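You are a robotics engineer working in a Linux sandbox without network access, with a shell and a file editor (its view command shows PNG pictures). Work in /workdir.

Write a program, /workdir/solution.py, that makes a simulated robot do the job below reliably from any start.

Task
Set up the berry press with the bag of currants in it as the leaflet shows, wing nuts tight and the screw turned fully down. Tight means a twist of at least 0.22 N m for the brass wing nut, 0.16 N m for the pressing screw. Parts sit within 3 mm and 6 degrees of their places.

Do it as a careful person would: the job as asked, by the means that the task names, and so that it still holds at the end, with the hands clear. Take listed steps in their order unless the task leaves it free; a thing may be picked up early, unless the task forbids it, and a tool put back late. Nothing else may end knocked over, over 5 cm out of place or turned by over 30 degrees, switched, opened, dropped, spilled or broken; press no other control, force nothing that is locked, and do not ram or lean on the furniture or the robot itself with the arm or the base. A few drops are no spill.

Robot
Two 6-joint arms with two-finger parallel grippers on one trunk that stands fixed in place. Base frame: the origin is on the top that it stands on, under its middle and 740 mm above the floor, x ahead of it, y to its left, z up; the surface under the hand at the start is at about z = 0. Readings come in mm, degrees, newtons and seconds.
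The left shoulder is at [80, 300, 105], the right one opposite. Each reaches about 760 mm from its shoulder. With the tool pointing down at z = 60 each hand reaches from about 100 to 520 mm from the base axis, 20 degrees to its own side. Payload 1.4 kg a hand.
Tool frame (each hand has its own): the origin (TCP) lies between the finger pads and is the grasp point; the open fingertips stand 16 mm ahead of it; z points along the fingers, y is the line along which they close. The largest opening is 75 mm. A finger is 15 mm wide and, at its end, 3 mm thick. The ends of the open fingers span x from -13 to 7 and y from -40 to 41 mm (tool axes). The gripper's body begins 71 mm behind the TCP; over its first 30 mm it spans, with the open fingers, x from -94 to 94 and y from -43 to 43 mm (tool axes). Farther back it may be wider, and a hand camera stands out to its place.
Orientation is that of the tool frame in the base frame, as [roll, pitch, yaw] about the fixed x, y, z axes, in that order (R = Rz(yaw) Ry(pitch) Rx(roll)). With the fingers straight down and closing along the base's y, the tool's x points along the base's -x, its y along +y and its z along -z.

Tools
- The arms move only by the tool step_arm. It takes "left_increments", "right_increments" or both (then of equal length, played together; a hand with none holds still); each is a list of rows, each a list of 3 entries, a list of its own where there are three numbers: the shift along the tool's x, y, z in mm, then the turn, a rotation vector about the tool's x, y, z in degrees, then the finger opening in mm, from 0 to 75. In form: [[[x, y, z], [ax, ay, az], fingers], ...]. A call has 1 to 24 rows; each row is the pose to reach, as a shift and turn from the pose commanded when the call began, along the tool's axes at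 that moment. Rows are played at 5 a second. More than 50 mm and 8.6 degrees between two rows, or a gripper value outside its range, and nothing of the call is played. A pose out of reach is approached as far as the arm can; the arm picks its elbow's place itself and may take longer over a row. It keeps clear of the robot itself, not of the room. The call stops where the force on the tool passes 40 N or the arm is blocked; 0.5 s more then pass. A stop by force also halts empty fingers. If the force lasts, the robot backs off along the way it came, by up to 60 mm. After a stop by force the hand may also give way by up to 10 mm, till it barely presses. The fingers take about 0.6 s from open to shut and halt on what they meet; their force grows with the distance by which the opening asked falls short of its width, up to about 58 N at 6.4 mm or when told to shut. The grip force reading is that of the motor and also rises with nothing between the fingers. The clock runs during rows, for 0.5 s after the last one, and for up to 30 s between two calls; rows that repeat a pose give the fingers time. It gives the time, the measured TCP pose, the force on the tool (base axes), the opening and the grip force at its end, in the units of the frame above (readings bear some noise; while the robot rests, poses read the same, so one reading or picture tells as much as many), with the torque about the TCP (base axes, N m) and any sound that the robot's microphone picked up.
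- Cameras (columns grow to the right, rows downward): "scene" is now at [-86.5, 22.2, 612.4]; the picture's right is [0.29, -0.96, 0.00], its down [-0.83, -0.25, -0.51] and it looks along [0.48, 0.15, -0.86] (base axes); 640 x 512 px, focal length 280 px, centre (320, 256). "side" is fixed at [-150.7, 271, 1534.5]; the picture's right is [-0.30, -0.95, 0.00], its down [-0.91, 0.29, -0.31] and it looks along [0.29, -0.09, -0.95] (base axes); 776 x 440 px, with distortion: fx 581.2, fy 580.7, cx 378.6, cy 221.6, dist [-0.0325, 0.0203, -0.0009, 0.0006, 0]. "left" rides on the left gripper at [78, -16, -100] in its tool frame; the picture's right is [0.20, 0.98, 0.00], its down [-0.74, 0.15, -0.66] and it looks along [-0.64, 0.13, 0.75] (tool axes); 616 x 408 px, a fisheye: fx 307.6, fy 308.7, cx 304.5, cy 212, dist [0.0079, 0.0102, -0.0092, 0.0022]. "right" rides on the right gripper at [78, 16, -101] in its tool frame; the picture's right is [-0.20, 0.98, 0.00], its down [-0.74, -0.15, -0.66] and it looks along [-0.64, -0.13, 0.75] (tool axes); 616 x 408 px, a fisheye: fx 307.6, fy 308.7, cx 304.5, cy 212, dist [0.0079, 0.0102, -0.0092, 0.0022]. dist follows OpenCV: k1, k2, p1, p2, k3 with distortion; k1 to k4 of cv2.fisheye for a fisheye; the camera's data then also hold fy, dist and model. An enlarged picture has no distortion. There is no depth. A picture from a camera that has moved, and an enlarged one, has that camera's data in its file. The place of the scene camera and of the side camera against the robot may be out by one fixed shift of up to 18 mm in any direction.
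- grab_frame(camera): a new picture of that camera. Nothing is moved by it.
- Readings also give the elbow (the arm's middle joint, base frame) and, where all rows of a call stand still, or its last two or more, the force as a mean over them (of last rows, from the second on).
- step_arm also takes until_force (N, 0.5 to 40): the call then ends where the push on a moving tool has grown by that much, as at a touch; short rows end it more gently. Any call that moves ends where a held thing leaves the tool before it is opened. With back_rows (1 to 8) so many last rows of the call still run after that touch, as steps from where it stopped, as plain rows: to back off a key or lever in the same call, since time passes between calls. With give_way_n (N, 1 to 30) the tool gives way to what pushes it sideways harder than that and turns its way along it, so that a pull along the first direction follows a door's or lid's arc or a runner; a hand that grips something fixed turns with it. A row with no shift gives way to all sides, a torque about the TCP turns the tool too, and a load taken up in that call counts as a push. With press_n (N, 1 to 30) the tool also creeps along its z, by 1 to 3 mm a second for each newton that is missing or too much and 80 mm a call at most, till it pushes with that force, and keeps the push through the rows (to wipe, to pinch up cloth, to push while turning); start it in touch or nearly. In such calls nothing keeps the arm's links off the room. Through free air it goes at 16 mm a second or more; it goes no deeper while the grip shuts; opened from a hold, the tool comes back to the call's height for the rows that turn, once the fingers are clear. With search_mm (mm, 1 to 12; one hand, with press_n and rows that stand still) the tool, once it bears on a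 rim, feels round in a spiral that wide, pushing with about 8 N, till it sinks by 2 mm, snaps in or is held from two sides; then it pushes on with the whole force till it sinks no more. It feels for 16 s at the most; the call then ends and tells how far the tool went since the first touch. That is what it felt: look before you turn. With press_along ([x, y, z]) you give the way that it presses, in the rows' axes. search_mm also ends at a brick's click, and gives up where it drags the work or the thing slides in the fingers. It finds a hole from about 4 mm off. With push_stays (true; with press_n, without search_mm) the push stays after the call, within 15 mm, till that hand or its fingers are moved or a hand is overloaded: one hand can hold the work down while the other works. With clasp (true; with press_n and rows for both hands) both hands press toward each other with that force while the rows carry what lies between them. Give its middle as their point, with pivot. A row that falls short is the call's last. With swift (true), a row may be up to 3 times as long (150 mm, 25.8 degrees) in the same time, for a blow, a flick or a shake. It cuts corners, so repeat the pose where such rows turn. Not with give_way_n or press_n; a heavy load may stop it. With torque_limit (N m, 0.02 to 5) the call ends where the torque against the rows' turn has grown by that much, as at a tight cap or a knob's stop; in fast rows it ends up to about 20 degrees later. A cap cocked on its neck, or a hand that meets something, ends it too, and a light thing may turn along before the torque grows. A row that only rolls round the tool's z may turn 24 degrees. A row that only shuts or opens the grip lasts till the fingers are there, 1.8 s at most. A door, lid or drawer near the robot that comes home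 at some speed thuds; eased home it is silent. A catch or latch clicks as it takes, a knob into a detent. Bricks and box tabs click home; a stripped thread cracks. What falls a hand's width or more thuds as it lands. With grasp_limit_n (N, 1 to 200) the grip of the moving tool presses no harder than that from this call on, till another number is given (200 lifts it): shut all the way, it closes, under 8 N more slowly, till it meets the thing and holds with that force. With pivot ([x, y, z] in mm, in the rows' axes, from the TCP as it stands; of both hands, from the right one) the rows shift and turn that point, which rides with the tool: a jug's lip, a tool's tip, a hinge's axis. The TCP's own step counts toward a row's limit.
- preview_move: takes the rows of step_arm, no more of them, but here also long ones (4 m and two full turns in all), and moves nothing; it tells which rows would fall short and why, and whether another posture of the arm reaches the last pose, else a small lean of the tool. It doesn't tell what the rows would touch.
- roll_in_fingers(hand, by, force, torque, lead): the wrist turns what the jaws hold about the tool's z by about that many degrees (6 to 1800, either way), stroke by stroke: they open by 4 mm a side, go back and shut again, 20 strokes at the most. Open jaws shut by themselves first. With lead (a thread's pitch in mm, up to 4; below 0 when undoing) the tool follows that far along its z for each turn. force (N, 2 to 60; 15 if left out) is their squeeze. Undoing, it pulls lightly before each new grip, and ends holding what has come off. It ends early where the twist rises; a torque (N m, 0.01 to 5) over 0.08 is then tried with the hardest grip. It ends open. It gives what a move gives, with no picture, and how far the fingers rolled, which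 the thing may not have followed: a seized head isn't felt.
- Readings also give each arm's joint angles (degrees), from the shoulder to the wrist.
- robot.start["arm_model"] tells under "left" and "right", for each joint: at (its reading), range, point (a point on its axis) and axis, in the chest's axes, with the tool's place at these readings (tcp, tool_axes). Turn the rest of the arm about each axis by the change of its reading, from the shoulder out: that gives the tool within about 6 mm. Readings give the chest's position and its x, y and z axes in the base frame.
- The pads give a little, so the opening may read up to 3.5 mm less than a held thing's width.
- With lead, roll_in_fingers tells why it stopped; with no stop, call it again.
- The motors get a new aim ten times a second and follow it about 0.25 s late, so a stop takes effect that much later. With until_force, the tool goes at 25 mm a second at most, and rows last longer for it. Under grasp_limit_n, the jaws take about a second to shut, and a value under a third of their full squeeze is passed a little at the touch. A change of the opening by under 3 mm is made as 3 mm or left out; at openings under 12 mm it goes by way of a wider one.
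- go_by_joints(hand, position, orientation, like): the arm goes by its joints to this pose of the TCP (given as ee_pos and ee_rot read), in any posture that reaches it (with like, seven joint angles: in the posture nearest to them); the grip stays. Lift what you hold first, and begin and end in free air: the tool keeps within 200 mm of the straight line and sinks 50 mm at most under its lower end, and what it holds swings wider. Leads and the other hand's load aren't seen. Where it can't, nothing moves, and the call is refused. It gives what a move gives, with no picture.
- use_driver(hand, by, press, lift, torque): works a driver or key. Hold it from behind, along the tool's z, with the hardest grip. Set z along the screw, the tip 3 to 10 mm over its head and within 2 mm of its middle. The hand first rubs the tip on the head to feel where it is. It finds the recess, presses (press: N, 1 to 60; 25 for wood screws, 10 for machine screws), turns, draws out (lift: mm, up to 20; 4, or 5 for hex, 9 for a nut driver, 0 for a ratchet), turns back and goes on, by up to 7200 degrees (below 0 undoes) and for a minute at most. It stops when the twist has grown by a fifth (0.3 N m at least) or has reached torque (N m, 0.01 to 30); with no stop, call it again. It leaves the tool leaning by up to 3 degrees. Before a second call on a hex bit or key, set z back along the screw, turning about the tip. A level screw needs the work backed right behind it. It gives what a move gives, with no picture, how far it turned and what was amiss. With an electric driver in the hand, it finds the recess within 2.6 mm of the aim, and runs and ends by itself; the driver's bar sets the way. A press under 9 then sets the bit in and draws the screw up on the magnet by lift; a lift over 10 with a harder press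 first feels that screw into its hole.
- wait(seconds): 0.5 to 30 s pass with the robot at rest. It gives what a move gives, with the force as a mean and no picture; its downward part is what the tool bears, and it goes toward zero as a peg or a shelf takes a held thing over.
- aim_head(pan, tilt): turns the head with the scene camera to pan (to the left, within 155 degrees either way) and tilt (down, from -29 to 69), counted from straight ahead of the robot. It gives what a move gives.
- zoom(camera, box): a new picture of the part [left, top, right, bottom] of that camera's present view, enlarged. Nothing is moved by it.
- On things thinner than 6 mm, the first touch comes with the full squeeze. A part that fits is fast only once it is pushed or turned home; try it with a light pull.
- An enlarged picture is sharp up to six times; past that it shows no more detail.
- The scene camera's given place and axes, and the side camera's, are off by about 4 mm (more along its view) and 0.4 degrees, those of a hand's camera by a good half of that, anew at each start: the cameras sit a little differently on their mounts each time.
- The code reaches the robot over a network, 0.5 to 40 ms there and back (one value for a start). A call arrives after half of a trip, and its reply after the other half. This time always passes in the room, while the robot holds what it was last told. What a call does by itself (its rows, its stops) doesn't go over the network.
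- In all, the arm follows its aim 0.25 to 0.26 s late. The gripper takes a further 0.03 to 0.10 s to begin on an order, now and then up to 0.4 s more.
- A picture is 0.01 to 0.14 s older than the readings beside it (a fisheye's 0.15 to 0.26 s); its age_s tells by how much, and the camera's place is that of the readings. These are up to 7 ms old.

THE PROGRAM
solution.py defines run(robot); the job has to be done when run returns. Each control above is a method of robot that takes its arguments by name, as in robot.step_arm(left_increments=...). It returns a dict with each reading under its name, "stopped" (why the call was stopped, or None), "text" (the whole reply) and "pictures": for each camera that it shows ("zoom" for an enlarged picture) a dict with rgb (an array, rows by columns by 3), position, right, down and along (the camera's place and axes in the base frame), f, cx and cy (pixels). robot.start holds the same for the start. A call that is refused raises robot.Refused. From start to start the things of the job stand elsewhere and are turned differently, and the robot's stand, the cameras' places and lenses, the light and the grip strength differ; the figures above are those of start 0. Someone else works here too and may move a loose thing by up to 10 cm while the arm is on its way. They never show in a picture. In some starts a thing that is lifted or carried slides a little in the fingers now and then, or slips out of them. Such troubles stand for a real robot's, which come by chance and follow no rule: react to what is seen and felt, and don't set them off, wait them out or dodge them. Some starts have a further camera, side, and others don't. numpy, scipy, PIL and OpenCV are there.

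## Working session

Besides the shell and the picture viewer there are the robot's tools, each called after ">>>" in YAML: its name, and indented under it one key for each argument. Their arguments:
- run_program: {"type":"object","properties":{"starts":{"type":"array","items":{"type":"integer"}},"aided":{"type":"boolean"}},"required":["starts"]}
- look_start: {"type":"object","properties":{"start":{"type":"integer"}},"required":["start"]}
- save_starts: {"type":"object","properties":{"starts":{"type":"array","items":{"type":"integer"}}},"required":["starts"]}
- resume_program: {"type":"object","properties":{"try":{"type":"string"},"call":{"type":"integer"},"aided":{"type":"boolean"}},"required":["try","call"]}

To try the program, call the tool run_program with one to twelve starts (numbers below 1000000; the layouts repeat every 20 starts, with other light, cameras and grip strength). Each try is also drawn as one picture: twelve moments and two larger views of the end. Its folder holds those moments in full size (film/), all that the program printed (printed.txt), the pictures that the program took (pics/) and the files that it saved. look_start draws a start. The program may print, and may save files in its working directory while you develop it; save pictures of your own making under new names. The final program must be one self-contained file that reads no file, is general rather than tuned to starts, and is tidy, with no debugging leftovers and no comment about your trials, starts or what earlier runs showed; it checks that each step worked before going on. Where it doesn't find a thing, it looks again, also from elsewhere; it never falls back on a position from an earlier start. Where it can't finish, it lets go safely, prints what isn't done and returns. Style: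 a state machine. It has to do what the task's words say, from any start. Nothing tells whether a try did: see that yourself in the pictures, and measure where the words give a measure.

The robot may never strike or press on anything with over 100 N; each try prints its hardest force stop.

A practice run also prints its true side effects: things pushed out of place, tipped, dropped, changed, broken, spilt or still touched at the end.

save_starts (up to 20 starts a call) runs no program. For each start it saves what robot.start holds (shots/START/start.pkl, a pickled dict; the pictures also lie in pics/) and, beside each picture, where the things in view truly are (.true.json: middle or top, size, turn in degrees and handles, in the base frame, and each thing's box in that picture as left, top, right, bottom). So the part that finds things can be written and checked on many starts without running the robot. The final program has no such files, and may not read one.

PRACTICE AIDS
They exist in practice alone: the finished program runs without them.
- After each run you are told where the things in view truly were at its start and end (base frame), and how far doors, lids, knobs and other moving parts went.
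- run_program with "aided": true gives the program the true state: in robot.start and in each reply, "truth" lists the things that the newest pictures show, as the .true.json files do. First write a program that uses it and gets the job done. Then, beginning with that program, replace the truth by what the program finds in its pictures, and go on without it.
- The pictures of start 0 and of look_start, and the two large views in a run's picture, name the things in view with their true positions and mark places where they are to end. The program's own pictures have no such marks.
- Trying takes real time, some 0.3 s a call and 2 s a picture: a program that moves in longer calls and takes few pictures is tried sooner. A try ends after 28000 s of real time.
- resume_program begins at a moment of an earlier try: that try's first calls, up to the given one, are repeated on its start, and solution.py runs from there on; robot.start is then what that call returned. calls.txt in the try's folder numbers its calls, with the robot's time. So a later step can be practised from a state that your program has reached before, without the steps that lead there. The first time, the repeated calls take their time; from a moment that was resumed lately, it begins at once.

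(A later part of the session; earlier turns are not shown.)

View /workdir/m.png

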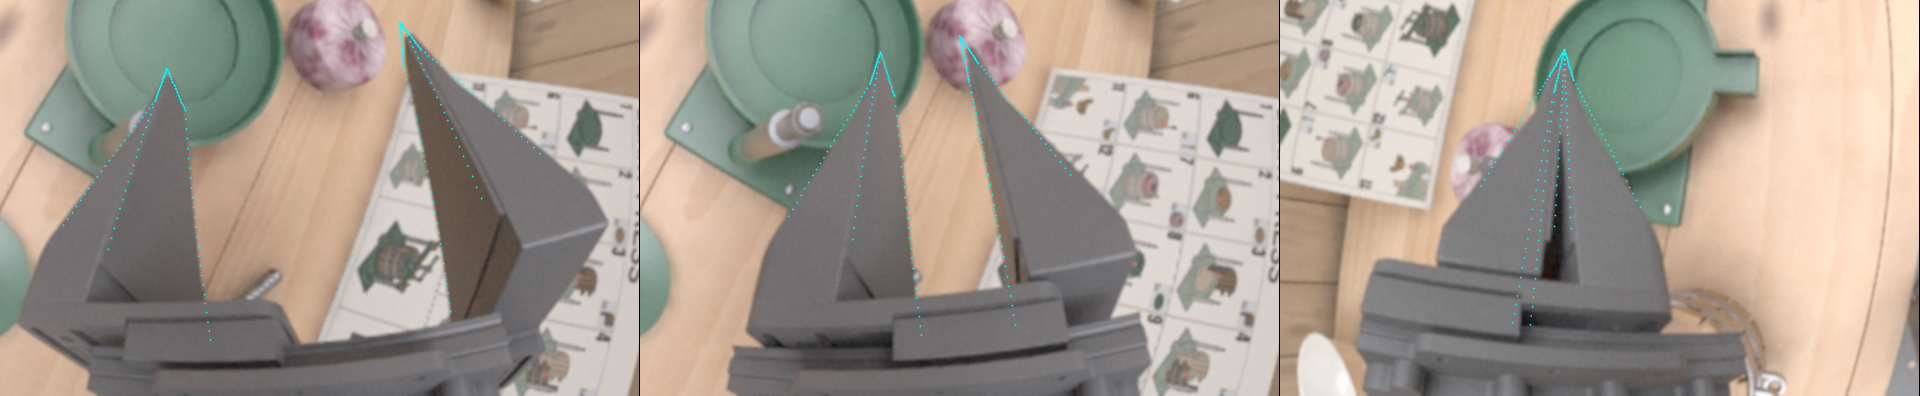

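```bash
cd /workdir; ls; ls dev; cat dev/kin.py; cat dev/old_helpers.py
```

```text
dev
m.png
m0.png
m1.png
pics
runs
shots
solution.py
start0
c1.py
c10.py
c2.py
c3.py
c4.py
c5.py
c6.py
c7.py
c8.py
c9.py
calcore.py
calposes.pkl
calshapes.py
k0.py
k1.py
kin.py
o1.txt
o2.txt
old_helpers.py
p_bag.json
p_base.json
p_disc.json
p_grid.json
p_half.json
p_holder.json
p_nut.json
p_pin.json
p_screw.json
p_yoke.json
sheet.py
import numpy as np
from scipy.spatial.transform import Rotation

SIDE = {"left": 1.0, "right": -1.0}
X, Y, Z = np.eye(3)
def unit(v): return np.asarray(v, float) / np.linalg.norm(v)
def rot(v): return Rotation.from_rotvec(v).as_matrix()
def rotvec(R): return Rotation.from_matrix(R).as_rotvec()
def rx(a):
    c, s = np.cos(np.radians(a)), np.sin(np.radians(a)); return np.array([[1, 0, 0], [0, c, -s], [0, s, c]])
def ry(a):
    c, s = np.cos(np.radians(a)), np.sin(np.radians(a)); return np.array([[c, 0, s], [0, 1, 0], [-s, 0, c]])
def rz(a):
    c, s = np.cos(np.radians(a)), np.sin(np.radians(a)); return np.array([[c, -s, 0], [s, c, 0], [0, 0, 1]])
def pose(R=None, p=(0, 0, 0)):
    T = np.eye(4)
    if R is not None: T[:3, :3] = R
    T[:3, 3] = p
    return T
def inv(T): return pose(T[:3, :3].T, -T[:3, :3].T @ T[:3, 3])
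DOWN = np.diag([-1.0, 1.0, -1.0])
LO = np.array([-148, -88, 2, -88, -88, -118.]); HI = np.array([148, 118, 175, 88, 88, 118.])
def joints(hand, q):
    s = SIDE[hand]
    return np.array([-s * q[0], q[1], q[3], q[4], s * (q[5] - 90), s * q[6]])
def fk(hand, q):
    T = pose(rz(q[0]), (60, 300 * SIDE[hand], 105))
    T = T @ pose(ry(q[1]), (20, 0, 0))
    T = T @ pose(ry(q[2] - 90), (0, 0, 264))
    T = T @ pose(ry(q[3] - 90), (245, 0, 60))
    T = T @ pose(rx(q[4]), (0, 0, -74))
    T = T @ pose(rz(q[5]))
    return T @ pose(DOWN, (-44, 0, -166.3))
def ik(hand, T):
    R = T[:3, :3] @ DOWN
    w = T[:3, 3] - R @ np.array([-44, 0, -166.3]) - np.array([60, 300 * SIDE[hand], 105])
    a = np.degrees(np.arctan2(w[1], w[0]))
    M = rz(-a) @ R
    e = -np.degrees(np.arcsin(np.clip(M[1, 2], -1, 1)))
    p = np.degrees(np.arctan2(M[0, 2], M[2, 2]))
    f = np.degrees(np.arctan2(M[1, 0], M[1, 1]))
    u = np.hypot(w[0], w[1]) - 20 + 74 * np.sin(np.radians(p)); v = w[2] + 74 * np.cos(np.radians(p))
    L1, L2 = 264, np.hypot(245, 60); D = np.hypot(u, v)
    c = (D * D - L1 * L1 - L2 * L2) / (2 * L1 * L2)
    if abs(c) > 1: return None
    k = np.arccos(c)
    b = np.degrees(np.arctan2(u, v) - np.arctan2(L2 * np.sin(k), L1 + L2 * np.cos(k)))
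    c = np.degrees(k + np.arctan2(60, 245))
    return np.array([a, b, c, p + 180 - b - c, e, f])
def ok(q, m=2): return q is not None and np.all(q > LO + m) and np.all(q < HI - m)
def read_pose(r, hand): return pose(Rotation.from_euler('xyz', r[hand + '_ee_rot'], degrees=True).as_matrix(), r[hand + '_ee_pos'])
import time, os, pickle
class Dev:
    def __init__(s, robot):
        s.robot=robot; s.r=robot.start; s.C={h:read_pose(s.r,h) for h in SIDE}; s.g={h:75 for h in SIDE}; s.log=[]; s.t0=time.time()
    def path(s,h,Ts,g=None,**kw):
        if g is not None: s.g[h]=g
        for i in range(0,len(Ts),24):
            rows=[]
            for T in Ts[i:i+24]:
                D=inv(s.C[h])@T; rows.append([D[:3,3].tolist(),np.degrees(rotvec(D[:3,:3])).tolist(),s.g[h]])
            s.r=s.robot.step_arm(**{h+'_increments':rows},**kw); s.C[h]=Ts[i:i+24][-1]
            if s.r['stopped']: print('STOP',s.r['stopped']); break
        return s.r
    def line(s,h,T,step=45,**kw):
        A=s.C[h]; v=rotvec(A[:3,:3].T@T[:3,:3])
        n=max(1,int(np.ceil(max(np.linalg.norm(T[:3,3]-A[:3,3])/step,np.degrees(np.linalg.norm(v))/8))))
        return s.path(h,[pose(A[:3,:3]@rot(v*k/n),A[:3,3]+(T[:3,3]-A[:3,3])*k/n) for k in range(1,n+1)],**kw)
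    def jmove(s,h,T):
        q0=ik(h,s.C[h]); q1=ik(h,T)
        for n in range(1,200):
            Ts=[fk(h,q0+(q1-q0)*k/n) for k in range(n+1)]
            if all(np.linalg.norm(a[:3,3]-b[:3,3])<48 and np.degrees(np.linalg.norm(rotvec(a[:3,:3].T@b[:3,:3])))<8.4 for a,b in zip(Ts,Ts[1:])): break
        return s.path(h,Ts[1:]+[Ts[-1]])
    def shot(s,tag,cam,at=None,size=None):
        r=s.robot.grab_frame(camera=cam); p=r['pictures'][cam]
        rd={k:v for k,v in s.r.items() if k not in('pictures','text','arm_model')}
        if at is None: s.log.append((tag,cam,p,rd)); return p
        c=np.array([p['right'],p['down'],p['along']])@(np.array(at)-p['position'])
        if p.get('model')=='fisheye':
            th=np.arctan2(np.hypot(*c[:2]),c[2]); uv=c[:2]/np.hypot(*c[:2])*th*p['f']
        else: uv=c[:2]/c[2]*p['f']
        uv=uv+[p['cx'],p['cy']]; H,W=p['rgb'].shape[:2]
        hh=max(size/2/np.linalg.norm(c)*p['f'],H/12); hw=hh*W/H
        box=[max(0,uv[0]-hw),max(0,uv[1]-hh),min(W,uv[0]+hw),min(H,uv[1]+hh)]
        try: z=s.robot.zoom(camera=cam,box=[float(b) for b in box])['pictures']['zoom']
        except s.robot.Refused as e: print(tag,e); return
        s.log.append((tag,cam,z,rd))
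        if cam in SIDE: s.log.append((tag+'_full',cam,p,rd))
        return z
    def save(s): pickle.dump(s.log,open('log.pkl','wb'))
```

```bash
cd /workdir; cat dev/calcore.py; cat dev/calshapes.py; for f in dev/p_*.json; do echo $f; cat $f; echo; done
```

```text
import sys,pickle; sys.path.insert(0,'/workdir/dev')
from kin import *
import cv2
from scipy.spatial import ConvexHull
np.set_printoptions(precision=2,suppress=True,linewidth=170)
def lathe(profile, n=24, T=None, arc=None):
    """profile anticlockwise in (r,z)"""
    prof=np.array(profile,float); m=len(prof)
    a=np.radians(np.linspace(*arc,n+1)) if arc else np.arange(n)*2*np.pi/n
    grow=2/(1+np.cos((a[1]-a[0])/2))
    r=np.maximum(prof[:,0]*grow,1e-4)
    V=np.stack([np.outer(np.cos(a),r),np.outer(np.sin(a),r),np.tile(prof[:,1],(len(a),1))],-1).reshape(-1,3)
    F=[]
    for i in range(n):
        k=(i+1)%len(a)
        for j in range(m):
            l=(j+1)%m
            F+=[(i*m+j,k*m+j,k*m+l),(i*m+j,k*m+l,i*m+l)]
    if arc:
        for j in range(1,m-1): F+=[(0,j,j+1),(n*m,n*m+j+1,n*m+j)]
    if T is not None: V=V@T[:3,:3].T+T[:3,3]
    return V,np.array(F)
def prism(poly,z0,z1,T=None):
    p=np.array(poly,float); m=len(p)
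    V=np.vstack([np.c_[p,np.full(m,z0)],np.c_[p,np.full(m,z1)]])
    F=[]
    for j in range(m):
        l=(j+1)%m; F+=[(j,l,m+l),(j,m+l,m+j)]
    for j in range(1,m-1): F+=[(0,j+1,j),(m,m+j,m+j+1)]
    if T is not None: V=V@T[:3,:3].T+T[:3,3]
    return V,np.array(F)
def box(x0,x1,y0,y1,z0,z1,T=None): return prism([(x0,y0),(x1,y0),(x1,y1),(x0,y1)],z0,z1,T)
def rod(r,z0,z1,n=24,T=None): return lathe([(0,z0),(r,z0),(r,z1),(0,z1)],n,T)
def tube(ri,ro,z0,z1,n=24,T=None,arc=None): return lathe([(ri,z0),(ro,z0),(ro,z1),(ri,z1)],n,T,arc)
def ball(r,T=None): return lathe([(r*np.sin(a),-r*np.cos(a)) for a in np.linspace(0,np.pi,10)],18,T)
def at(x=0,y=0,z=0,R=None): return pose(R,(x,y,z))
def verts(solids): return np.vstack([s[0] for s in solids])
class Shape:
    def __init__(s,solids):
        s.V=verts(solids); off=np.cumsum([0]+[len(v) for v,f in solids])
        F=np.vstack([f+o for (v,f),o in zip(solids,off)])
        N=np.cross(s.V[F[:,1]]-s.V[F[:,0]],s.V[F[:,2]]-s.V[F[:,0]]); A=np.linalg.norm(N,axis=1)
        keep=A>5e-3; s.F=F[keep]; s.N=N[keep]/A[keep,None]
        E={}
        for i,f in enumerate(s.F):
            for a,b in ((0,1),(1,2),(2,0)): E.setdefault((min(f[a],f[b]),max(f[a],f[b])),[]).append(i)
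        e=np.array([k+tuple(v) for k,v in E.items() if len(v)==2])
        c=(s.N[e[:,2]]*s.N[e[:,3]]).sum(1); k=c<0.9995
        s.E=e[k]; s.crease=c[k]<0.85
def apply(T,P): return P@T[:3,:3].T+T[:3,3]
class Pic:
    def __init__(s,d):
        s.rgb=d['rgb']; s.f=np.array([d['f'],d.get('fy',d['f'])]); s.c=np.array([d['cx'],d['cy']])-.5
        s.model=d.get('model'); s.k=d.get('dist')
        U,_,Vt=np.linalg.svd(np.array([d['right'],d['down'],d['along']]).T)
        s.pose=pose(U@Vt,d['position'])
        s.img=cv2.GaussianBlur(np.sqrt(s.rgb.astype(np.float32)/255),(0,0),.7)
    def project(s,P):
        if s.model=='fisheye':
            r=np.hypot(P[:,0],P[:,1])+1e-9; t=np.arctan2(r,P[:,2]); t2=t*t
            return P[:,:2]*(t*(1+t2*(s.k[0]+t2*(s.k[1]+t2*(s.k[2]+t2*s.k[3]))))/r)[:,None]*s.f+s.c
        return P[:,:2]/np.maximum(P[:,2:],1e-3)*s.f+s.c
    def back(s,u,v,z,T=None):
        T=s.pose if T is None else T
        d=T[:3,:3]@np.r_[(np.array([u,v])-s.c)/s.f,1]; return T[:3,3]+d*(z-T[2,3])/d[2]
def hidden(P,bodies,tol=.4):
    out=np.zeros(len(P),bool); L=np.linalg.norm(P,axis=1); D=(P/L[:,None]).astype(np.float32)
    for sh,T in bodies:
        V=apply(T,sh.V); N=sh.N@T[:3,:3].T; h=(V[sh.F[:,0]]*N).sum(1); k=h<0
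        c=V.mean(0); R=np.linalg.norm(V-c,axis=1).max(); idx=np.nonzero(~out&(np.linalg.norm(np.cross(D,c),axis=1)<R))[0]
        if not len(idx): continue
        a,b,c=(V[sh.F[k,i]] for i in range(3)); d=D[idx]
        ins=(d@np.cross(a,b).T.astype(np.float32)<=0)&(d@np.cross(b,c).T.astype(np.float32)<=0)&(d@np.cross(c,a).T.astype(np.float32)<=0)
        i,j=np.nonzero(ins); dn=(d[i]*N[k][j]).sum(1)
        t=h[k][j]/np.minimum(dn,-1e-9)
        out[idx[i[(t<L[idx[i]]-tol)&((L[idx[i]]-t)*-dn>.05)]]]=True
    return out
def outline(pic,sh,T,bodies,pitch=5):
    V=apply(T,sh.V); front=(V[sh.F[:,0]]*(sh.N@T[:3,:3].T)).sum(1)<0
    f1,f2=front[sh.E[:,2]],front[sh.E[:,3]]
    E=sh.E[(f1!=f2)|(sh.crease&f1)]
    E=E[(V[E[:,0],2]>15)&(V[E[:,1],2]>15)]
    ln=np.minimum(np.linalg.norm(pic.project(V[E[:,0]])-pic.project(V[E[:,1]]),axis=1),1500)/pitch
    cum=np.r_[0,np.cumsum(ln)]; u=np.arange(.5,cum[-1]); i=np.searchsorted(cum,u)-1; w=((u-cum[i])/ln[i])[:,None]
    a,b=E[i,0],E[i,1]; P=V[a]*(1-w)+V[b]*w; uv=pic.project(P); H,W=pic.rgb.shape[:2]
    k=(uv[:,0]>4)&(uv[:,0]<W-5)&(uv[:,1]>4)&(uv[:,1]<H-5)
    k[k]=~hidden(P[k],bodies)
    a,b,w,P,uv=a[k],b[k],w[k],P[k],uv[k]
    t=V[b]-V[a]; t=pic.project(P+t/np.linalg.norm(t,axis=1)[:,None]*.05)-uv; t/=np.linalg.norm(t,axis=1)[:,None]+1e-12
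    return a,b,w,uv,np.c_[-t[:,1],t[:,0]]
def profiles(pic,uv,n,reach):
    d=np.arange(-reach-2,reach+3,dtype=float); t=np.c_[n[:,1],-n[:,0]]
    acc=0
    for o in (-1.5,0,1.5):
        m=(uv[:,None]+t[:,None]*o+n[:,None]*d[None,:,None]).astype(np.float32)
        acc=acc+cv2.remap(pic.img,m[...,0],m[...,1],cv2.INTER_LINEAR,borderMode=cv2.BORDER_REPLICATE)
    return np.linalg.norm(acc[:,2:]-acc[:,:-2],axis=2)/3
def peaks(pic,uv,n,reach):
    if not len(uv): return np.zeros((0,1)),np.zeros((0,1))
    g=profiles(pic,uv,n,reach); a,b,c=g[:,:-2],g[:,1:-1],g[:,2:]
    pk=(b>a)&(b>=c); pos=np.arange(-reach,reach+1)+np.where(pk,.5*(a-c)/np.minimum(a-2*b+c,-1e-9),0)
    return pos,np.where(pk,b*b/(b*b+.05**2),0)
def draw(pic,bodies,scale=1,pitch=3):
    im=cv2.resize(pic.rgb,None,fx=scale,fy=scale,interpolation=cv2.INTER_CUBIC).copy()
    for sh,T in bodies:
        uv=outline(pic,sh,T,bodies,pitch/scale)[3]
        for u,v in ((uv+.5)*scale-.5).round().astype(int): im[v,u]=(0,255,255)
    return im
from calcore import *
def sym(poly): return [(x,y) for x,y in poly]+[(-x,y) for x,y in poly[::-1]]
MODELS={}
def model(**p):
    def f(fn): MODELS[fn.__name__]=(fn,p); return fn
    return f
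@model(px=59,py=121,pz=7,Ro=88.5,Ri=83.5,zr=46,zf=32.5,Rc=53,zc=27.5,post=100,rb=12.5,zb=30,rp=9,zs=141.5,rt=6,zt=174,ch=1.5,sw=17,swi=13,sl=114,zsp=43,zb0=24,zs0=28,bx=46,by=108,br=4.5,bz=8.5)
def base(px,py,pz,Ro,Ri,zr,zf,Rc,zc,post,rb,zb,rp,zs,rt,zt,ch,sw,swi,sl,zsp,zb0,zs0,bx,by,br,bz):
    a=np.degrees(np.arcsin(swi/Ri))
    S=[box(-px,px,-py,py,0,pz),lathe([(0,zb0+.2),(Ri+2,zb0+.2),(Ri+2,zf),(Rc,zf),(Rc,zc+.0),(0,zc+.0)],64),tube(Ri,Ro,zb0,zr,60,arc=(-180+a,180-a)),
       box(-sl,-Ri+3,-sw,sw,zs0,zf-.1),box(-sl,-Ri,swi,sw,zf-.1,zsp),box(-sl,-Ri,-sw,-swi,zf-.1,zsp)]
    for s in (1,-1):
        S.append(lathe([(0,pz),(rb,pz),(rb,zb),(rp,zb),(rp,zs),(rt,zs),(rt,zt-ch),(rt-ch,zt),(0,zt)],24,at(0,s*post)))
        S+=[lathe([(0,bz-1),(br,bz-1),(br*.6,bz-.6),(0,bz-.5)],16,at(bx*t,by*s)) for t in (1,-1)]
    return S
@model(Ro=51,Ri=42.5,h=16,w=5.3,sp=28.5,w2=5.3,l0=45,l1=34)
def grid(Ro,Ri,h,w,sp,w2,l0,l1):
    return [tube(Ri,Ro,0,h,48),box(-l0,l0,-w,w,.2,h-.2),box(-l1,l1,sp-w2,sp+w2,.2,h-.2),box(-l1,l1,-sp-w2,-sp+w2,.2,h-.2)]
@model(Ri=53,Ro=60,w=9.5,h=90,Rb=62,Rbi=60.5,z1=24,z2=60,bh=19,Rl=72,ri=4.2,ro=7,la=0.5,lb=10,lh=8,da=22.5,ba=88,lx=0,t0=3,t1=5,ty=60)
def half(Ri,Ro,w,h,Rb,Rbi,z1,z2,bh,Rl,ri,ro,la,lb,lh,da,ba,lx,t0,t1,ty):
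    S=[box(Ri,Ro,-w,w,0,h,pose(rz(da*(k-3.5)))) for k in range(8)]
    for z in (z1,z2):
        S+=[tube(Rbi,Rb,z,z+bh,30,arc=(-ba,ba)),tube(ri,ro,z+la,z+la+lh,T=at(lx,-Rl)),tube(ri,ro,z+lb,z+lb+lh,T=at(lx,Rl)),box(t0,t1+2,-Rl+2,-ty,z+la+.1,z+la+lh-.1),box(t0,t1+2,ty,Rl-2,z+lb+.1,z+lb+lh-.1)]
    return S
@model(R=51.5,h=8,rk=17,hk=28)
def disc(R,h,rk,hk): return [lathe([(0,0),(R,0),(R,h),(rk,h),(rk,hk),(0,hk)],48)]
@model(R=47,h=48,Rb=47,rn=7,hn=55,rk=8,hk=73,zm=10)
def bag(R,h,Rb,rn,hn,rk,hk,zm): return [lathe([(0,0),(Rb,0),(R,zm),(R,h),(rn,hn),(rk,hk),(0,hk)],48)]
@model(L=100,re=14,rh=6,he=16,w=9,hb=16,Rc=17,rc=8,hc=18,z0=0.0)
def yoke(L,re,rh,he,w,hb,Rc,rc,hc,z0):
    S=[tube(rc,Rc,0,hc,32)]
    for s in (0,180): S+=[tube(rh,re,z0,he,32,pose(rz(s))@at(L)),box(Rc-4,L-re+4,-w,w,z0+.1,hb-.1,pose(rz(s)))]
    return S
@model(ri=6,ro=10.5,h=12,t=2.5,x0=9,zl=1,x1=19,z1=8,x2=22,z2=20,x3=17,z3=22,zi=11)
def nut(ri,ro,h,t,x0,zl,x1,z1,x2,z2,x3,z3,zi):
    return [tube(ri,ro,0,h)]+[prism([(x0,zl),(x1,z1),(x2,z2),(x3,z3),(x0,zi)],-t,t,pose(rz(s)@rx(90))) for s in (0,180)]
@model(r=7,L=66,rh=11.5,H=86,zb=76,rb=5.5,xb=52,rball=8.5,ch=1.5)
def screw(r,L,rh,H,zb,rb,xb,rball,ch):
    return [lathe([(0,0),(r-ch,0),(r,ch),(r,L),(rh,L),(rh,H),(0,H)]),rod(rb,-xb,xb,T=at(0,0,zb,ry(90))),ball(rball,at(xb,0,zb)),ball(rball,at(-xb,0,zb))]
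@model(r=3.3,L=64,rh=7.5,H=82,ch=2)
def pin(r,L,rh,H,ch): return [lathe([(0,0),(r,0),(r,L),(rh,L),(rh,H-ch),(rh-ch,H),(0,H)])]
@model(a=42,b=55,h=40,yh=28,rh=8,xp=28,yp=-38,rp=4.5)
def holder(a,b,h,yh,rh,xp,yp,rp):
    return [box(-a,a,-b,b,0,h),rod(rh,h-.2,h+.1,T=at(0,yh)),rod(rp,h-.2,h+.1,T=at(xp,yp)),rod(rp,h-.2,h+.1,T=at(-xp,yp))]
@model(x=36,y=100,c=5,hx=20,y1=50,y2=90,r=3.2)
def foot(x,y,c,hx,y1,y2,r):
    return [prism([(x,c-y),(x,y-c),(x-c,y),(c-x,y),(-x,y-c),(-x,c-y),(c-x,-y),(x-c,-y)],-.1,0)]+[rod(r,-.05,.05,16,at(a*hx,b*yy)) for a in (1,-1) for b in (1,-1) for yy in (y1,y2)]
import json,os
def params(n):
    p=dict(MODELS[n][1]); f=f'/workdir/dev/p_{n}.json'
    if os.path.exists(f): p.update({k:v for k,v in json.load(open(f)).items() if k in p})
    return p
def make(n): return Shape(MODELS[n][0](**params(n)))
def tw(x): return pose(rot(np.array(x[3:])/100),x[:3])
def ray_align(pic,sh,T,bodies,reach=40,pitch=6,yaws=(0,)):
    """image shift search; returns shifted T"""
    best=None
    for yaw in yaws:
        U=T@pose(rz(yaw)); a,b,w,uv,n=outline(pic,sh,U,bodies+[(sh,U)],pitch)
        if len(uv)<10: continue
        R=int(reach*1.45); pos,s=peaks(pic,uv,n,R); s=cv2.dilate(s.astype(np.float32),np.ones((1,3))); s=cv2.GaussianBlur(s,(7,1),1.2)
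        g=np.arange(-reach,reach+1,2); G=np.stack(np.meshgrid(g,g),-1).reshape(-1,2)
        sc=s[np.arange(len(uv))[None],np.round(G@n.T).astype(int)+R].mean(1); k=sc.argmax()
        if best is None or sc[k]>best[0]: best=(sc[k],G[k],U,apply(U,sh.V).mean(0))
    if best is None: return 0,T
    sc,d,U,c=best
    return sc,pose(None,np.r_[d/pic.f*c[2],0])@U
def bundle(name,views,free,sigmas=(6,4,2.5,1.5,1,1,.8,.8),P=None,psig=3,pitch=4,verbose=True,fn=None):
    """views: dicts with pic,T (cam<-body),occ. Each has a free pose."""
    fn=fn or MODELS[name][0]; P=P or params(name); P0=dict(P)
    for sg in sigmas:
        sh=Shape(fn(**P)); dV=[(verts(fn(**{**P,k:P[k]+.01}))-sh.V)/.01 for k in free]
        blocks=[]
        for v in views:
            pic,T=v['pic'],v['T']; a,b,w,uv,n=outline(pic,sh,T,[(sh,T)]+v.get('occ',[]),pitch)
            Pb=sh.V[a]*(1-w)+sh.V[b]*w; Pc=apply(T,Pb)
            g=np.stack([((pic.project(Pc+e*.01)-uv)*n).sum(1)/.01 for e in np.eye(3)],1)@T[:3,:3]
            Jp=np.c_[g,np.cross(Pb,g)/100]; Js=np.stack([(g*(d[a]*(1-w)+d[b]*w)).sum(1) for d in dV],1) if free else np.zeros((len(g),0))
            pos,s=peaks(pic,uv,n,int(3*sg+2)); blocks.append((Jp,Js,pos,s))
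        nf=len(free); x=np.zeros(nf+6*len(views))
        for it in range(6):
            H=np.eye(len(x))/400; H[:nf,:nf]=np.eye(nf)/psig**2; B=-H@x; B[:nf]-=np.array([P[k]-P0[k] for k in free])/psig**2
            for i,(Jp,Js,pos,s) in enumerate(blocks):
                idx=np.r_[np.arange(nf),nf+6*i+np.arange(6)]; J=np.c_[Js,Jp]; r=pos-(J@x[idx])[:,None]
                k=s*np.exp(-.5*(r/sg)**2); W=k.sum(1)+1e-9; m=(k*r).sum(1)/W; W=W/(W+.15)
                views[i]['q']=(np.max(s*(abs(r)<1.2),1)).mean() if len(W) else 0
                W=W/max(sg,1)**2; H[np.ix_(idx,idx)]+=J.T@(J*W[:,None]); B[idx]+=J.T@(W*m)
                if 'up' in views[i]:
                    u=views[i]['T'][:3,:3].T@views[i]['up']; r=np.array([-u[1],u[0]])*100-x[idx[nf+3:nf+5]]; w=1/views[i]['upsig']**2
                    H[idx[nf+3:nf+5],idx[nf+3:nf+5]]+=w; B[idx[nf+3:nf+5]]+=w*r
                if 'cam' in views[i]:
                    v=views[i]; W_=v['cam']@v['T']; pt,z=v['z']; pt=np.array(pt,float); g=W_[2,:3]; J=np.r_[g,np.cross(pt,g)/100]; ii=idx[nf:]
                    r=z-(W_[2,3]+g@pt)-J@x[ii]; H[np.ix_(ii,ii)]+=np.outer(J,J)*4; B[ii]+=J*r*4
            x+=np.linalg.solve(H,B)
        for k,d in zip(free,x): P[k]+=d
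        for i,v in enumerate(views): v['T']=v['T']@tw(x[nf+6*i:nf+6*i+6])
    if verbose:
        sd=np.sqrt(np.diag(np.linalg.inv(H)))
        print(name,' '.join(f'{k}={P[k]:.2f}'+('?' if e>.3 else '') for k,e in zip(free,sd))); print('  q',np.array([v['q'] for v in views]))
    return P
@model(xa=9,xt=-4,zt=15,yt=2.5,xb=-55,zb=-68,yb=28,zk=-50,yk=25,xk=-40)
def finger(xa,xt,zt,yt,xb,zb,yb,zk,yk,xk):
    P=np.array([(xa,0,zt),(xt,0,zt),(xa,yt,zt),(xt,yt,zt),(xa,0,zb),(xb,0,zb),(xa,yb,zb),(xb,yb,zb),(xa,yk,zk),(xk,yk,zk)])
    return [hull(P)]
def hull(P):
    h=ConvexHull(P); F=h.simplices.copy(); n=np.cross(P[F[:,1]]-P[F[:,0]],P[F[:,2]]-P[F[:,0]]); fl=(n*h.equations[:,:3]).sum(1)<0; F[fl]=F[fl,::-1]
    return P,F
def gripper(gap,pad=3):
    P=verts(finger(**params('finger')))+np.array([(1,-1,1),(-1,-1,1),(1,1,1),(-1,1,1),(1,-1,0),(-1,-1,0),(1,1,0),(-1,1,0),(1,1,0),(-1,1,0)])*pad
    return Shape([hull((P+[0,gap/2,0])*[1,s,1]) for s in (1,-1)]+[box(-90,16,-65,65,-100,-64)])
dev/p_bag.json
{"R": 45.95790781059113, "h": 47.751684862655964, "Rb": 44.91840480539582, "rn": 7.169264416154538, "hn": 55.75574021885838, "rk": 9.173415717111192, "hk": 73, "zm": 10}
dev/p_base.json
{"px": 58.463019608246086, "py": 121.20742853379004, "pz": 8.145509850050125, "Ro": 86.82258217983546, "Ri": 82.87164862856332, "zr": 48.796708028798, "zf": 33.38238528303857, "Rc": 52.73995464631885, "zc": 27.884385884982013, "post": 100, "rb": 12.76961041597878, "zb": 39.74044226631112, "rp": 8.778527620423027, "zs": 142.31250054454264, "rt": 5.759840612256354, "zt": 174.57698945436601, "ch": 0.0004149990351055982, "sw": 16.554551394154164, "swi": 14.191962947487864, "sl": 114.91700488956354, "zsp": 45.70582163770502, "zb0": 30.72659971905276, "zs0": 35.817982380333525, "bx": 46.10547280914182, "by":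 108.02275750997694, "br": 3.297334059848574, "bz": 9.839423644965759}
dev/p_disc.json
{"R": 51.36274023785079, "h": 6.088061066381304, "rk": 17.827901439328052, "hk": 28}
dev/p_grid.json
{"Ro": 51.34233973066737, "Ri": 42.748993391835235, "h": 16, "w": 5.300496345949796, "sp": 28.950543158478666, "w2": 5.340901710264203, "l0": 45, "l1": 33.396432302279344}
dev/p_half.json
{"Ri": 53.00033705073778, "Ro": 59.429982808328944, "w": 9.62504555034001, "h": 90, "Rb": 61.66318487691109, "Rbi": 59.96958421134661, "z1": 24.01901631951614, "z2": 60.1434562018961, "bh": 19.09775274606721, "Rl": 71.76899653079215, "ri": 5.2004662686526135, "ro": 7.909063504562072, "la": -0.31282876452931524, "lb": 10.078207471892282, "lh": 9.156491933035758, "da": 22.2590226639862, "ba": 88.78520140422523, "lx": 0.07393366062474774, "t0": 5.938947345498828, "t1": 6.788131780668998, "ty": 60}
dev/p_holder.json
{"a": 41.733679755121344, "b": 54.74373727206325, "h": 40, "yh": 28.90405886942591, "rh": 8.530412985344997, "xp": 27.933663859683644, "yp": -37.867365133350056, "rp": 4.346647609935194}
dev/p_nut.json
{"ri": 6.127441374152941, "ro": 10.463064873448351, "h": 11.987085618661569, "t": 2.1630310351207194, "x0": 9, "zl": -1.4819938200457452, "x1": 20.885275195539638, "z1": 11.86106756756614, "x2": 19.588474428702895, "z2": 19.999767788600046, "x3": 15.297970683657175, "z3": 22, "zi": 11.460621135413946}
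dev/p_pin.json
{"r": 3.479577477717103, "L": 62.59140615435714, "rh": 7.425748898206441, "H": 82, "ch": 2}
dev/p_screw.json
{"r": 6.6896961947576425, "L": 68.08927078618001, "rh": 11.903542600291726, "H": 86, "zb": 77.11061787844206, "rb": 5.907285358946746, "xb": 52.43968857601723, "rball": 8.190040925416678, "ch": 1.3950266553331558}
dev/p_yoke.json
{"L": 99.89117553225798, "re": 13.86488408403321, "rh": 6.4061248995026014, "he": 13.964091168418037, "w": 8.395004436318358, "hb": 13.575196006961772, "Rc": 16.896322637396366, "rc": 8.52594434105777, "hc": 18, "z0": 0.0}
```

View /workdir/start0/pics/000_scene.png

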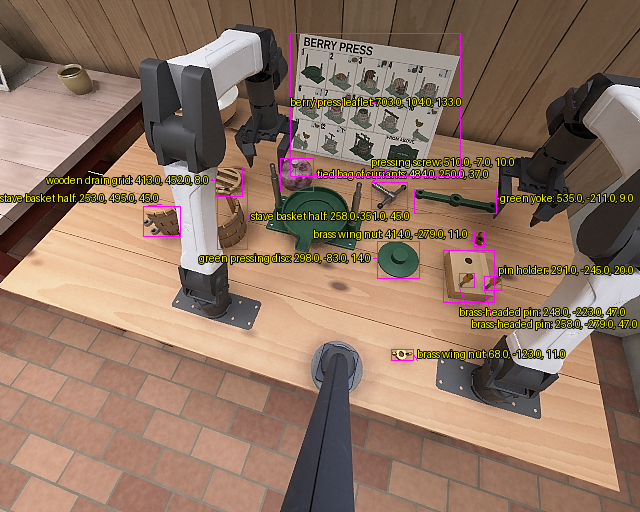

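```bash
cd /workdir; ls runs; ls runs/*/pics | head -80; cat dev/sheet.py; cat solution.py | tail -60; python3 -c "
import json
print(json.dumps(json.load(open('shots/0/pics/000_scene.true.json')))[:3000])" 2>/dev/null || ls -R shots/0
```

```text
002_start0
003_start0
004_start0
005_start0
005_start12
005_start3
005_start5
runs/002_start0/pics:
000_left.json
000_left.png
000_right.json
000_right.png
000_scene.json
000_scene.png
000_side.json
000_side.png
001_zoom.json
001_zoom.png
002_zoom.json
002_zoom.png
003_zoom.json
003_zoom.png
004_zoom.json
004_zoom.png
005_zoom.json
005_zoom.png
006_zoom.json
006_zoom.png
007_zoom.json
007_zoom.png
008_zoom.json
008_zoom.png
009_zoom.json
009_zoom.png
010_zoom.json
010_zoom.png
011_zoom.json
011_zoom.png

runs/003_start0/pics:
000_left.json
000_left.png
000_right.json
000_right.png
000_scene.json
000_scene.png
000_side.json
000_side.png
034_zoom.json
034_zoom.png
035_zoom.json
035_zoom.png
038_zoom.json
038_zoom.png
039_zoom.json
039_zoom.png
041_zoom.json
041_zoom.png
042_zoom.json
042_zoom.png
044_zoom.json
044_zoom.png
045_zoom.json
045_zoom.png
048_zoom.json
048_zoom.png
049_zoom.json
049_zoom.png

runs/004_start0/pics:
000_left.json
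000_left.png
000_right.json
000_right.png
000_scene.json
000_scene.png
000_side.json
000_side.png
007_scene.json
007_scene.png
008_scene.json
008_scene.png
009_zoom.json
009_zoom.png
010_scene.json
010_scene.png
011_zoom.json
import numpy as np, cv2
def sheet(ims, path, cols=4, w=480, labels=None, asp=.8):
    tiles=[]
    h=int(w*asp)
    for k,im in enumerate(ims):
        s=min(w/im.shape[1],h/im.shape[0]); t=cv2.resize(im,None,fx=s,fy=s,interpolation=cv2.INTER_AREA)
        T=np.zeros((h,w,3),np.uint8); T[:t.shape[0],:t.shape[1]]=t[:h,:w]
        if labels is not None: cv2.putText(T,str(labels[k]),(4,16),0,.55,(0,0,0),3); cv2.putText(T,str(labels[k]),(4,16),0,.55,(255,255,0),1)
        tiles.append(T)
    while len(tiles)%cols: tiles.append(np.zeros_like(tiles[0]))
    W=np.vstack([np.hstack(tiles[i:i+cols]) for i in range(0,len(tiles),cols)])
    cv2.imwrite(path,W[:,:,::-1])
        n=max(1,int(np.ceil(max(np.linalg.norm(T[:3,3]-A[:3,3])/step,np.degrees(np.linalg.norm(v))/8))))
        return s.path(h,[pose(A[:3,:3]@rot(v*k/n),A[:3,3]+(T[:3,3]-A[:3,3])*k/n) for k in range(1,n+1)],**kw)
    def jmove(s,h,T):
        q0=ik(h,s.C[h]); q1=ik(h,T)
        for n in range(1,200):
            Ts=[fk(h,q0+(q1-q0)*k/n) for k in range(n+1)]
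            if all(np.linalg.norm(a[:3,3]-b[:3,3])<48 and np.degrees(np.linalg.norm(rotvec(a[:3,:3].T@b[:3,:3])))<8.4 for a,b in zip(Ts,Ts[1:])): break
        return s.path(h,Ts[1:]+[Ts[-1]])
    def shot(s,tag,cam,at=None,size=None):
        r=s.robot.grab_frame(camera=cam); p=r['pictures'][cam]
        rd={k:v for k,v in s.r.items() if k not in('pictures','text','arm_model')}
        if at is None: s.log.append((tag,cam,p,rd)); return p
        c=np.array([p['right'],p['down'],p['along']])@(np.array(at)-p['position'])
        if p.get('model')=='fisheye':
            th=np.arctan2(np.hypot(*c[:2]),c[2]); uv=c[:2]/np.hypot(*c[:2])*th*p['f']
        else: uv=c[:2]/c[2]*p['f']
        uv=uv+[p['cx'],p['cy']]; H,W=p['rgb'].shape[:2]
        hh=max(size/2/np.linalg.norm(c)*p['f'],H/12); hw=hh*W/H
        box=[max(0,uv[0]-hw),max(0,uv[1]-hh),min(W,uv[0]+hw),min(H,uv[1]+hh)]
        try: z=s.robot.zoom(camera=cam,box=[float(b) for b in box])['pictures']['zoom']
        except s.robot.Refused as e: print(tag,e); return
        s.log.append((tag,cam,z,rd))
        if cam in SIDE: s.log.append((tag+'_full',cam,p,rd))
        return z
    def save(s): pickle.dump(s.log,open('log.pkl','wb'))
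def run(robot):
    d=Dev(robot); rng=np.random.default_rng(1)
    p=robot.start['pictures']['scene']; im=p['rgb'].astype(int)
    import cv2
    m=((im[...,1]>im[...,0]+12)&(im[...,1]>im[...,2])).astype(np.uint8)
    dt=cv2.distanceTransform(cv2.morphologyEx(m,cv2.MORPH_CLOSE,np.ones((3,3))),cv2.DIST_L2,5); v,u=np.unravel_index(dt.argmax(),dt.shape)
    ray=p['along']+p['right']*(u-p['cx'])/p['f']+p['down']*(v-p['cy'])/p['f']; c=p['position']+ray*(35-p['position'][2])/ray[2]; print(c)
    park=lambda h:pose(rz(95*SIDE[h])@ry(-30)@DOWN,(40,620*SIDE[h],240))
    for h in SIDE:
        T=d.C[h].copy(); T[2,3]=165; d.line(h,T); d.jmove(h,park(h))
    d.shot('full','scene'); d.shot('base','scene',c+[0,0,40],330)
    for h in SIDE: d.shot('foot','scene',(60,300*SIDE[h],0),230)
    for h in SIDE:
        poses=[]
        while len(poses)<22:
            q=rng.uniform(LO+5,HI-5); T=fk(h,q); P=T[:3,3]
            if not(235<P[2]<330 and 200<P[0]<480 and abs(P[1]-c[1])<200 and P[1]*SIDE[h]>-170 and T[2,2]<-.35): continue
            cam=T[:3,:3]@[78,0,-100]+P; al=T[:3,:3]@[-.55,0,.83]
            if cam[2]<225 or unit(c+[0,0,30]-cam)@al<.95: continue
            poses.append(T)
        poses.sort(key=lambda T:ik(h,T)[5]+ik(h,T)[4])
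        d.jmove(h,pose(rz(20*SIDE[h])@ry(-40)@DOWN,(380,330*SIDE[h],330)))
        for k,T in enumerate(poses):
            d.jmove(h,T); d.shot('cal',h)
            if k==11:
                q=ik(h,T)
                for j in (0,4,5,3):
                    for s in (1,2,3,2,1,0):
                        e=np.zeros(6); e[j]=s*(.5 if j==0 else 1); d.path(h,[fk(h,q+e)]*2); d.shot('lash',h)
                for g in (50,25,0,75): d.path(h,[d.C[h]]*5,g); d.shot('grip',h)
        d.jmove(h,pose(rz(20*SIDE[h])@ry(-40)@DOWN,(380,330*SIDE[h],330)))
        d.jmove(h,park(h))
    d.log.append(('centre',c,None,None))
    d.save()
    print(time.time()-d.t0)
{"time_s": 0.0, "things": [{"name": "wooden drain grid", "centre": [413.0, 452.0, 8.0], "size": [103.0, 100.0, 16.0], "yaw": -98.0, "tilt": 0, "foot_top_z": [0.0, 16.0], "box": [215, 167, 242, 196]}, {"name": "stave basket half", "centre": [258.0, 351.0, 45.0], "size": [68.0, 158.0, 90.0], "yaw": 93.0, "tilt": 0, "foot_top_z": [0.0, 90.0], "box": [217, 187, 247, 249]}, {"name": "stave basket half", "centre": [253.0, 495.0, 45.0], "size": [68.0, 158.0, 90.0], "yaw": 85.0, "tilt": 0, "foot_top_z": [0.0, 90.0], "box": [143, 206, 180, 236]}, {"name": "brass-headed pin", "centre": [248.0, -223.0, 47.0], "size": [15.0, 15.0, 82.0], "yaw": -80.0, "tilt": 0, "foot_top_z": [6.0, 88.0], "box": [459, 273, 474, 287]}, {"name": "brass-headed pin", "centre": [258.0, -279.0, 47.0], "size": [15.0, 15.0, 82.0], "yaw": -80.0, "tilt": 0, "foot_top_z": [6.0, 88.0], "box": [484, 276, 501, 290]}, {"name": "tied bag of currants", "centre": [484.0, 250.0, 37.0], "size": [96.0, 94.0, 73.0], "yaw": 4.0, "tilt": 0, "foot_top_z": [0.0, 73.0], "box": [280, 158, 313, 191]}, {"name": "green pressing disc", "centre": [298.0, -83.0, 14.0], "size": [103.0, 103.0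, 28.0], "yaw": 94.0, "tilt": 0, "foot_top_z": [0.0, 28.0], "box": [377, 241, 419, 278]}, {"name": "green yoke", "centre": [535.0, -211.0, 9.0], "size": [228.0, 34.0, 18.0], "yaw": -88.0, "tilt": 0, "foot_top_z": [0.0, 18.0], "box": [414, 189, 496, 213]}, {"name": "brass wing nut", "centre": [68.0, -123.0, 11.0], "size": [44.0, 21.0, 22.0], "yaw": 105.0, "tilt": 0, "foot_top_z": [0.0, 22.0], "box": [391, 349, 413, 360]}, {"name": "brass wing nut", "centre": [414.0, -279.0, 11.0], "size": [44.0, 21.0, 22.0], "yaw": 6.0, "tilt": 0, "foot_top_z": [0.0, 22.0], "box": [474, 231, 484, 246]}, {"name": "pressing screw", "centre": [510.0, -7.0, 10.0], "size": [121.0, 23.0, 86.0], "yaw": -31.0, "tilt": 86, "foot_top_z": [-5.0, 25.0], "box": [371, 182, 407, 209]}, {"name": "pin holder", "centre": [291.0, -245.0, 20.0], "size": [84.0, 110.0, 40.0], "yaw": -80.0, "tilt": 0, "foot_top_z": [0.0, 40.0], "box": [443, 250, 494, 302]}, {"name": "berry press leaflet", "centre": [703.0, 104.0, 133.0], "size": [420.0, 193.0, 265.0], "yaw": -90.0, "tilt": 0, "foot_top_z": [0.0, 265.0], "box": [290, 33, 460, 176]}]}
```

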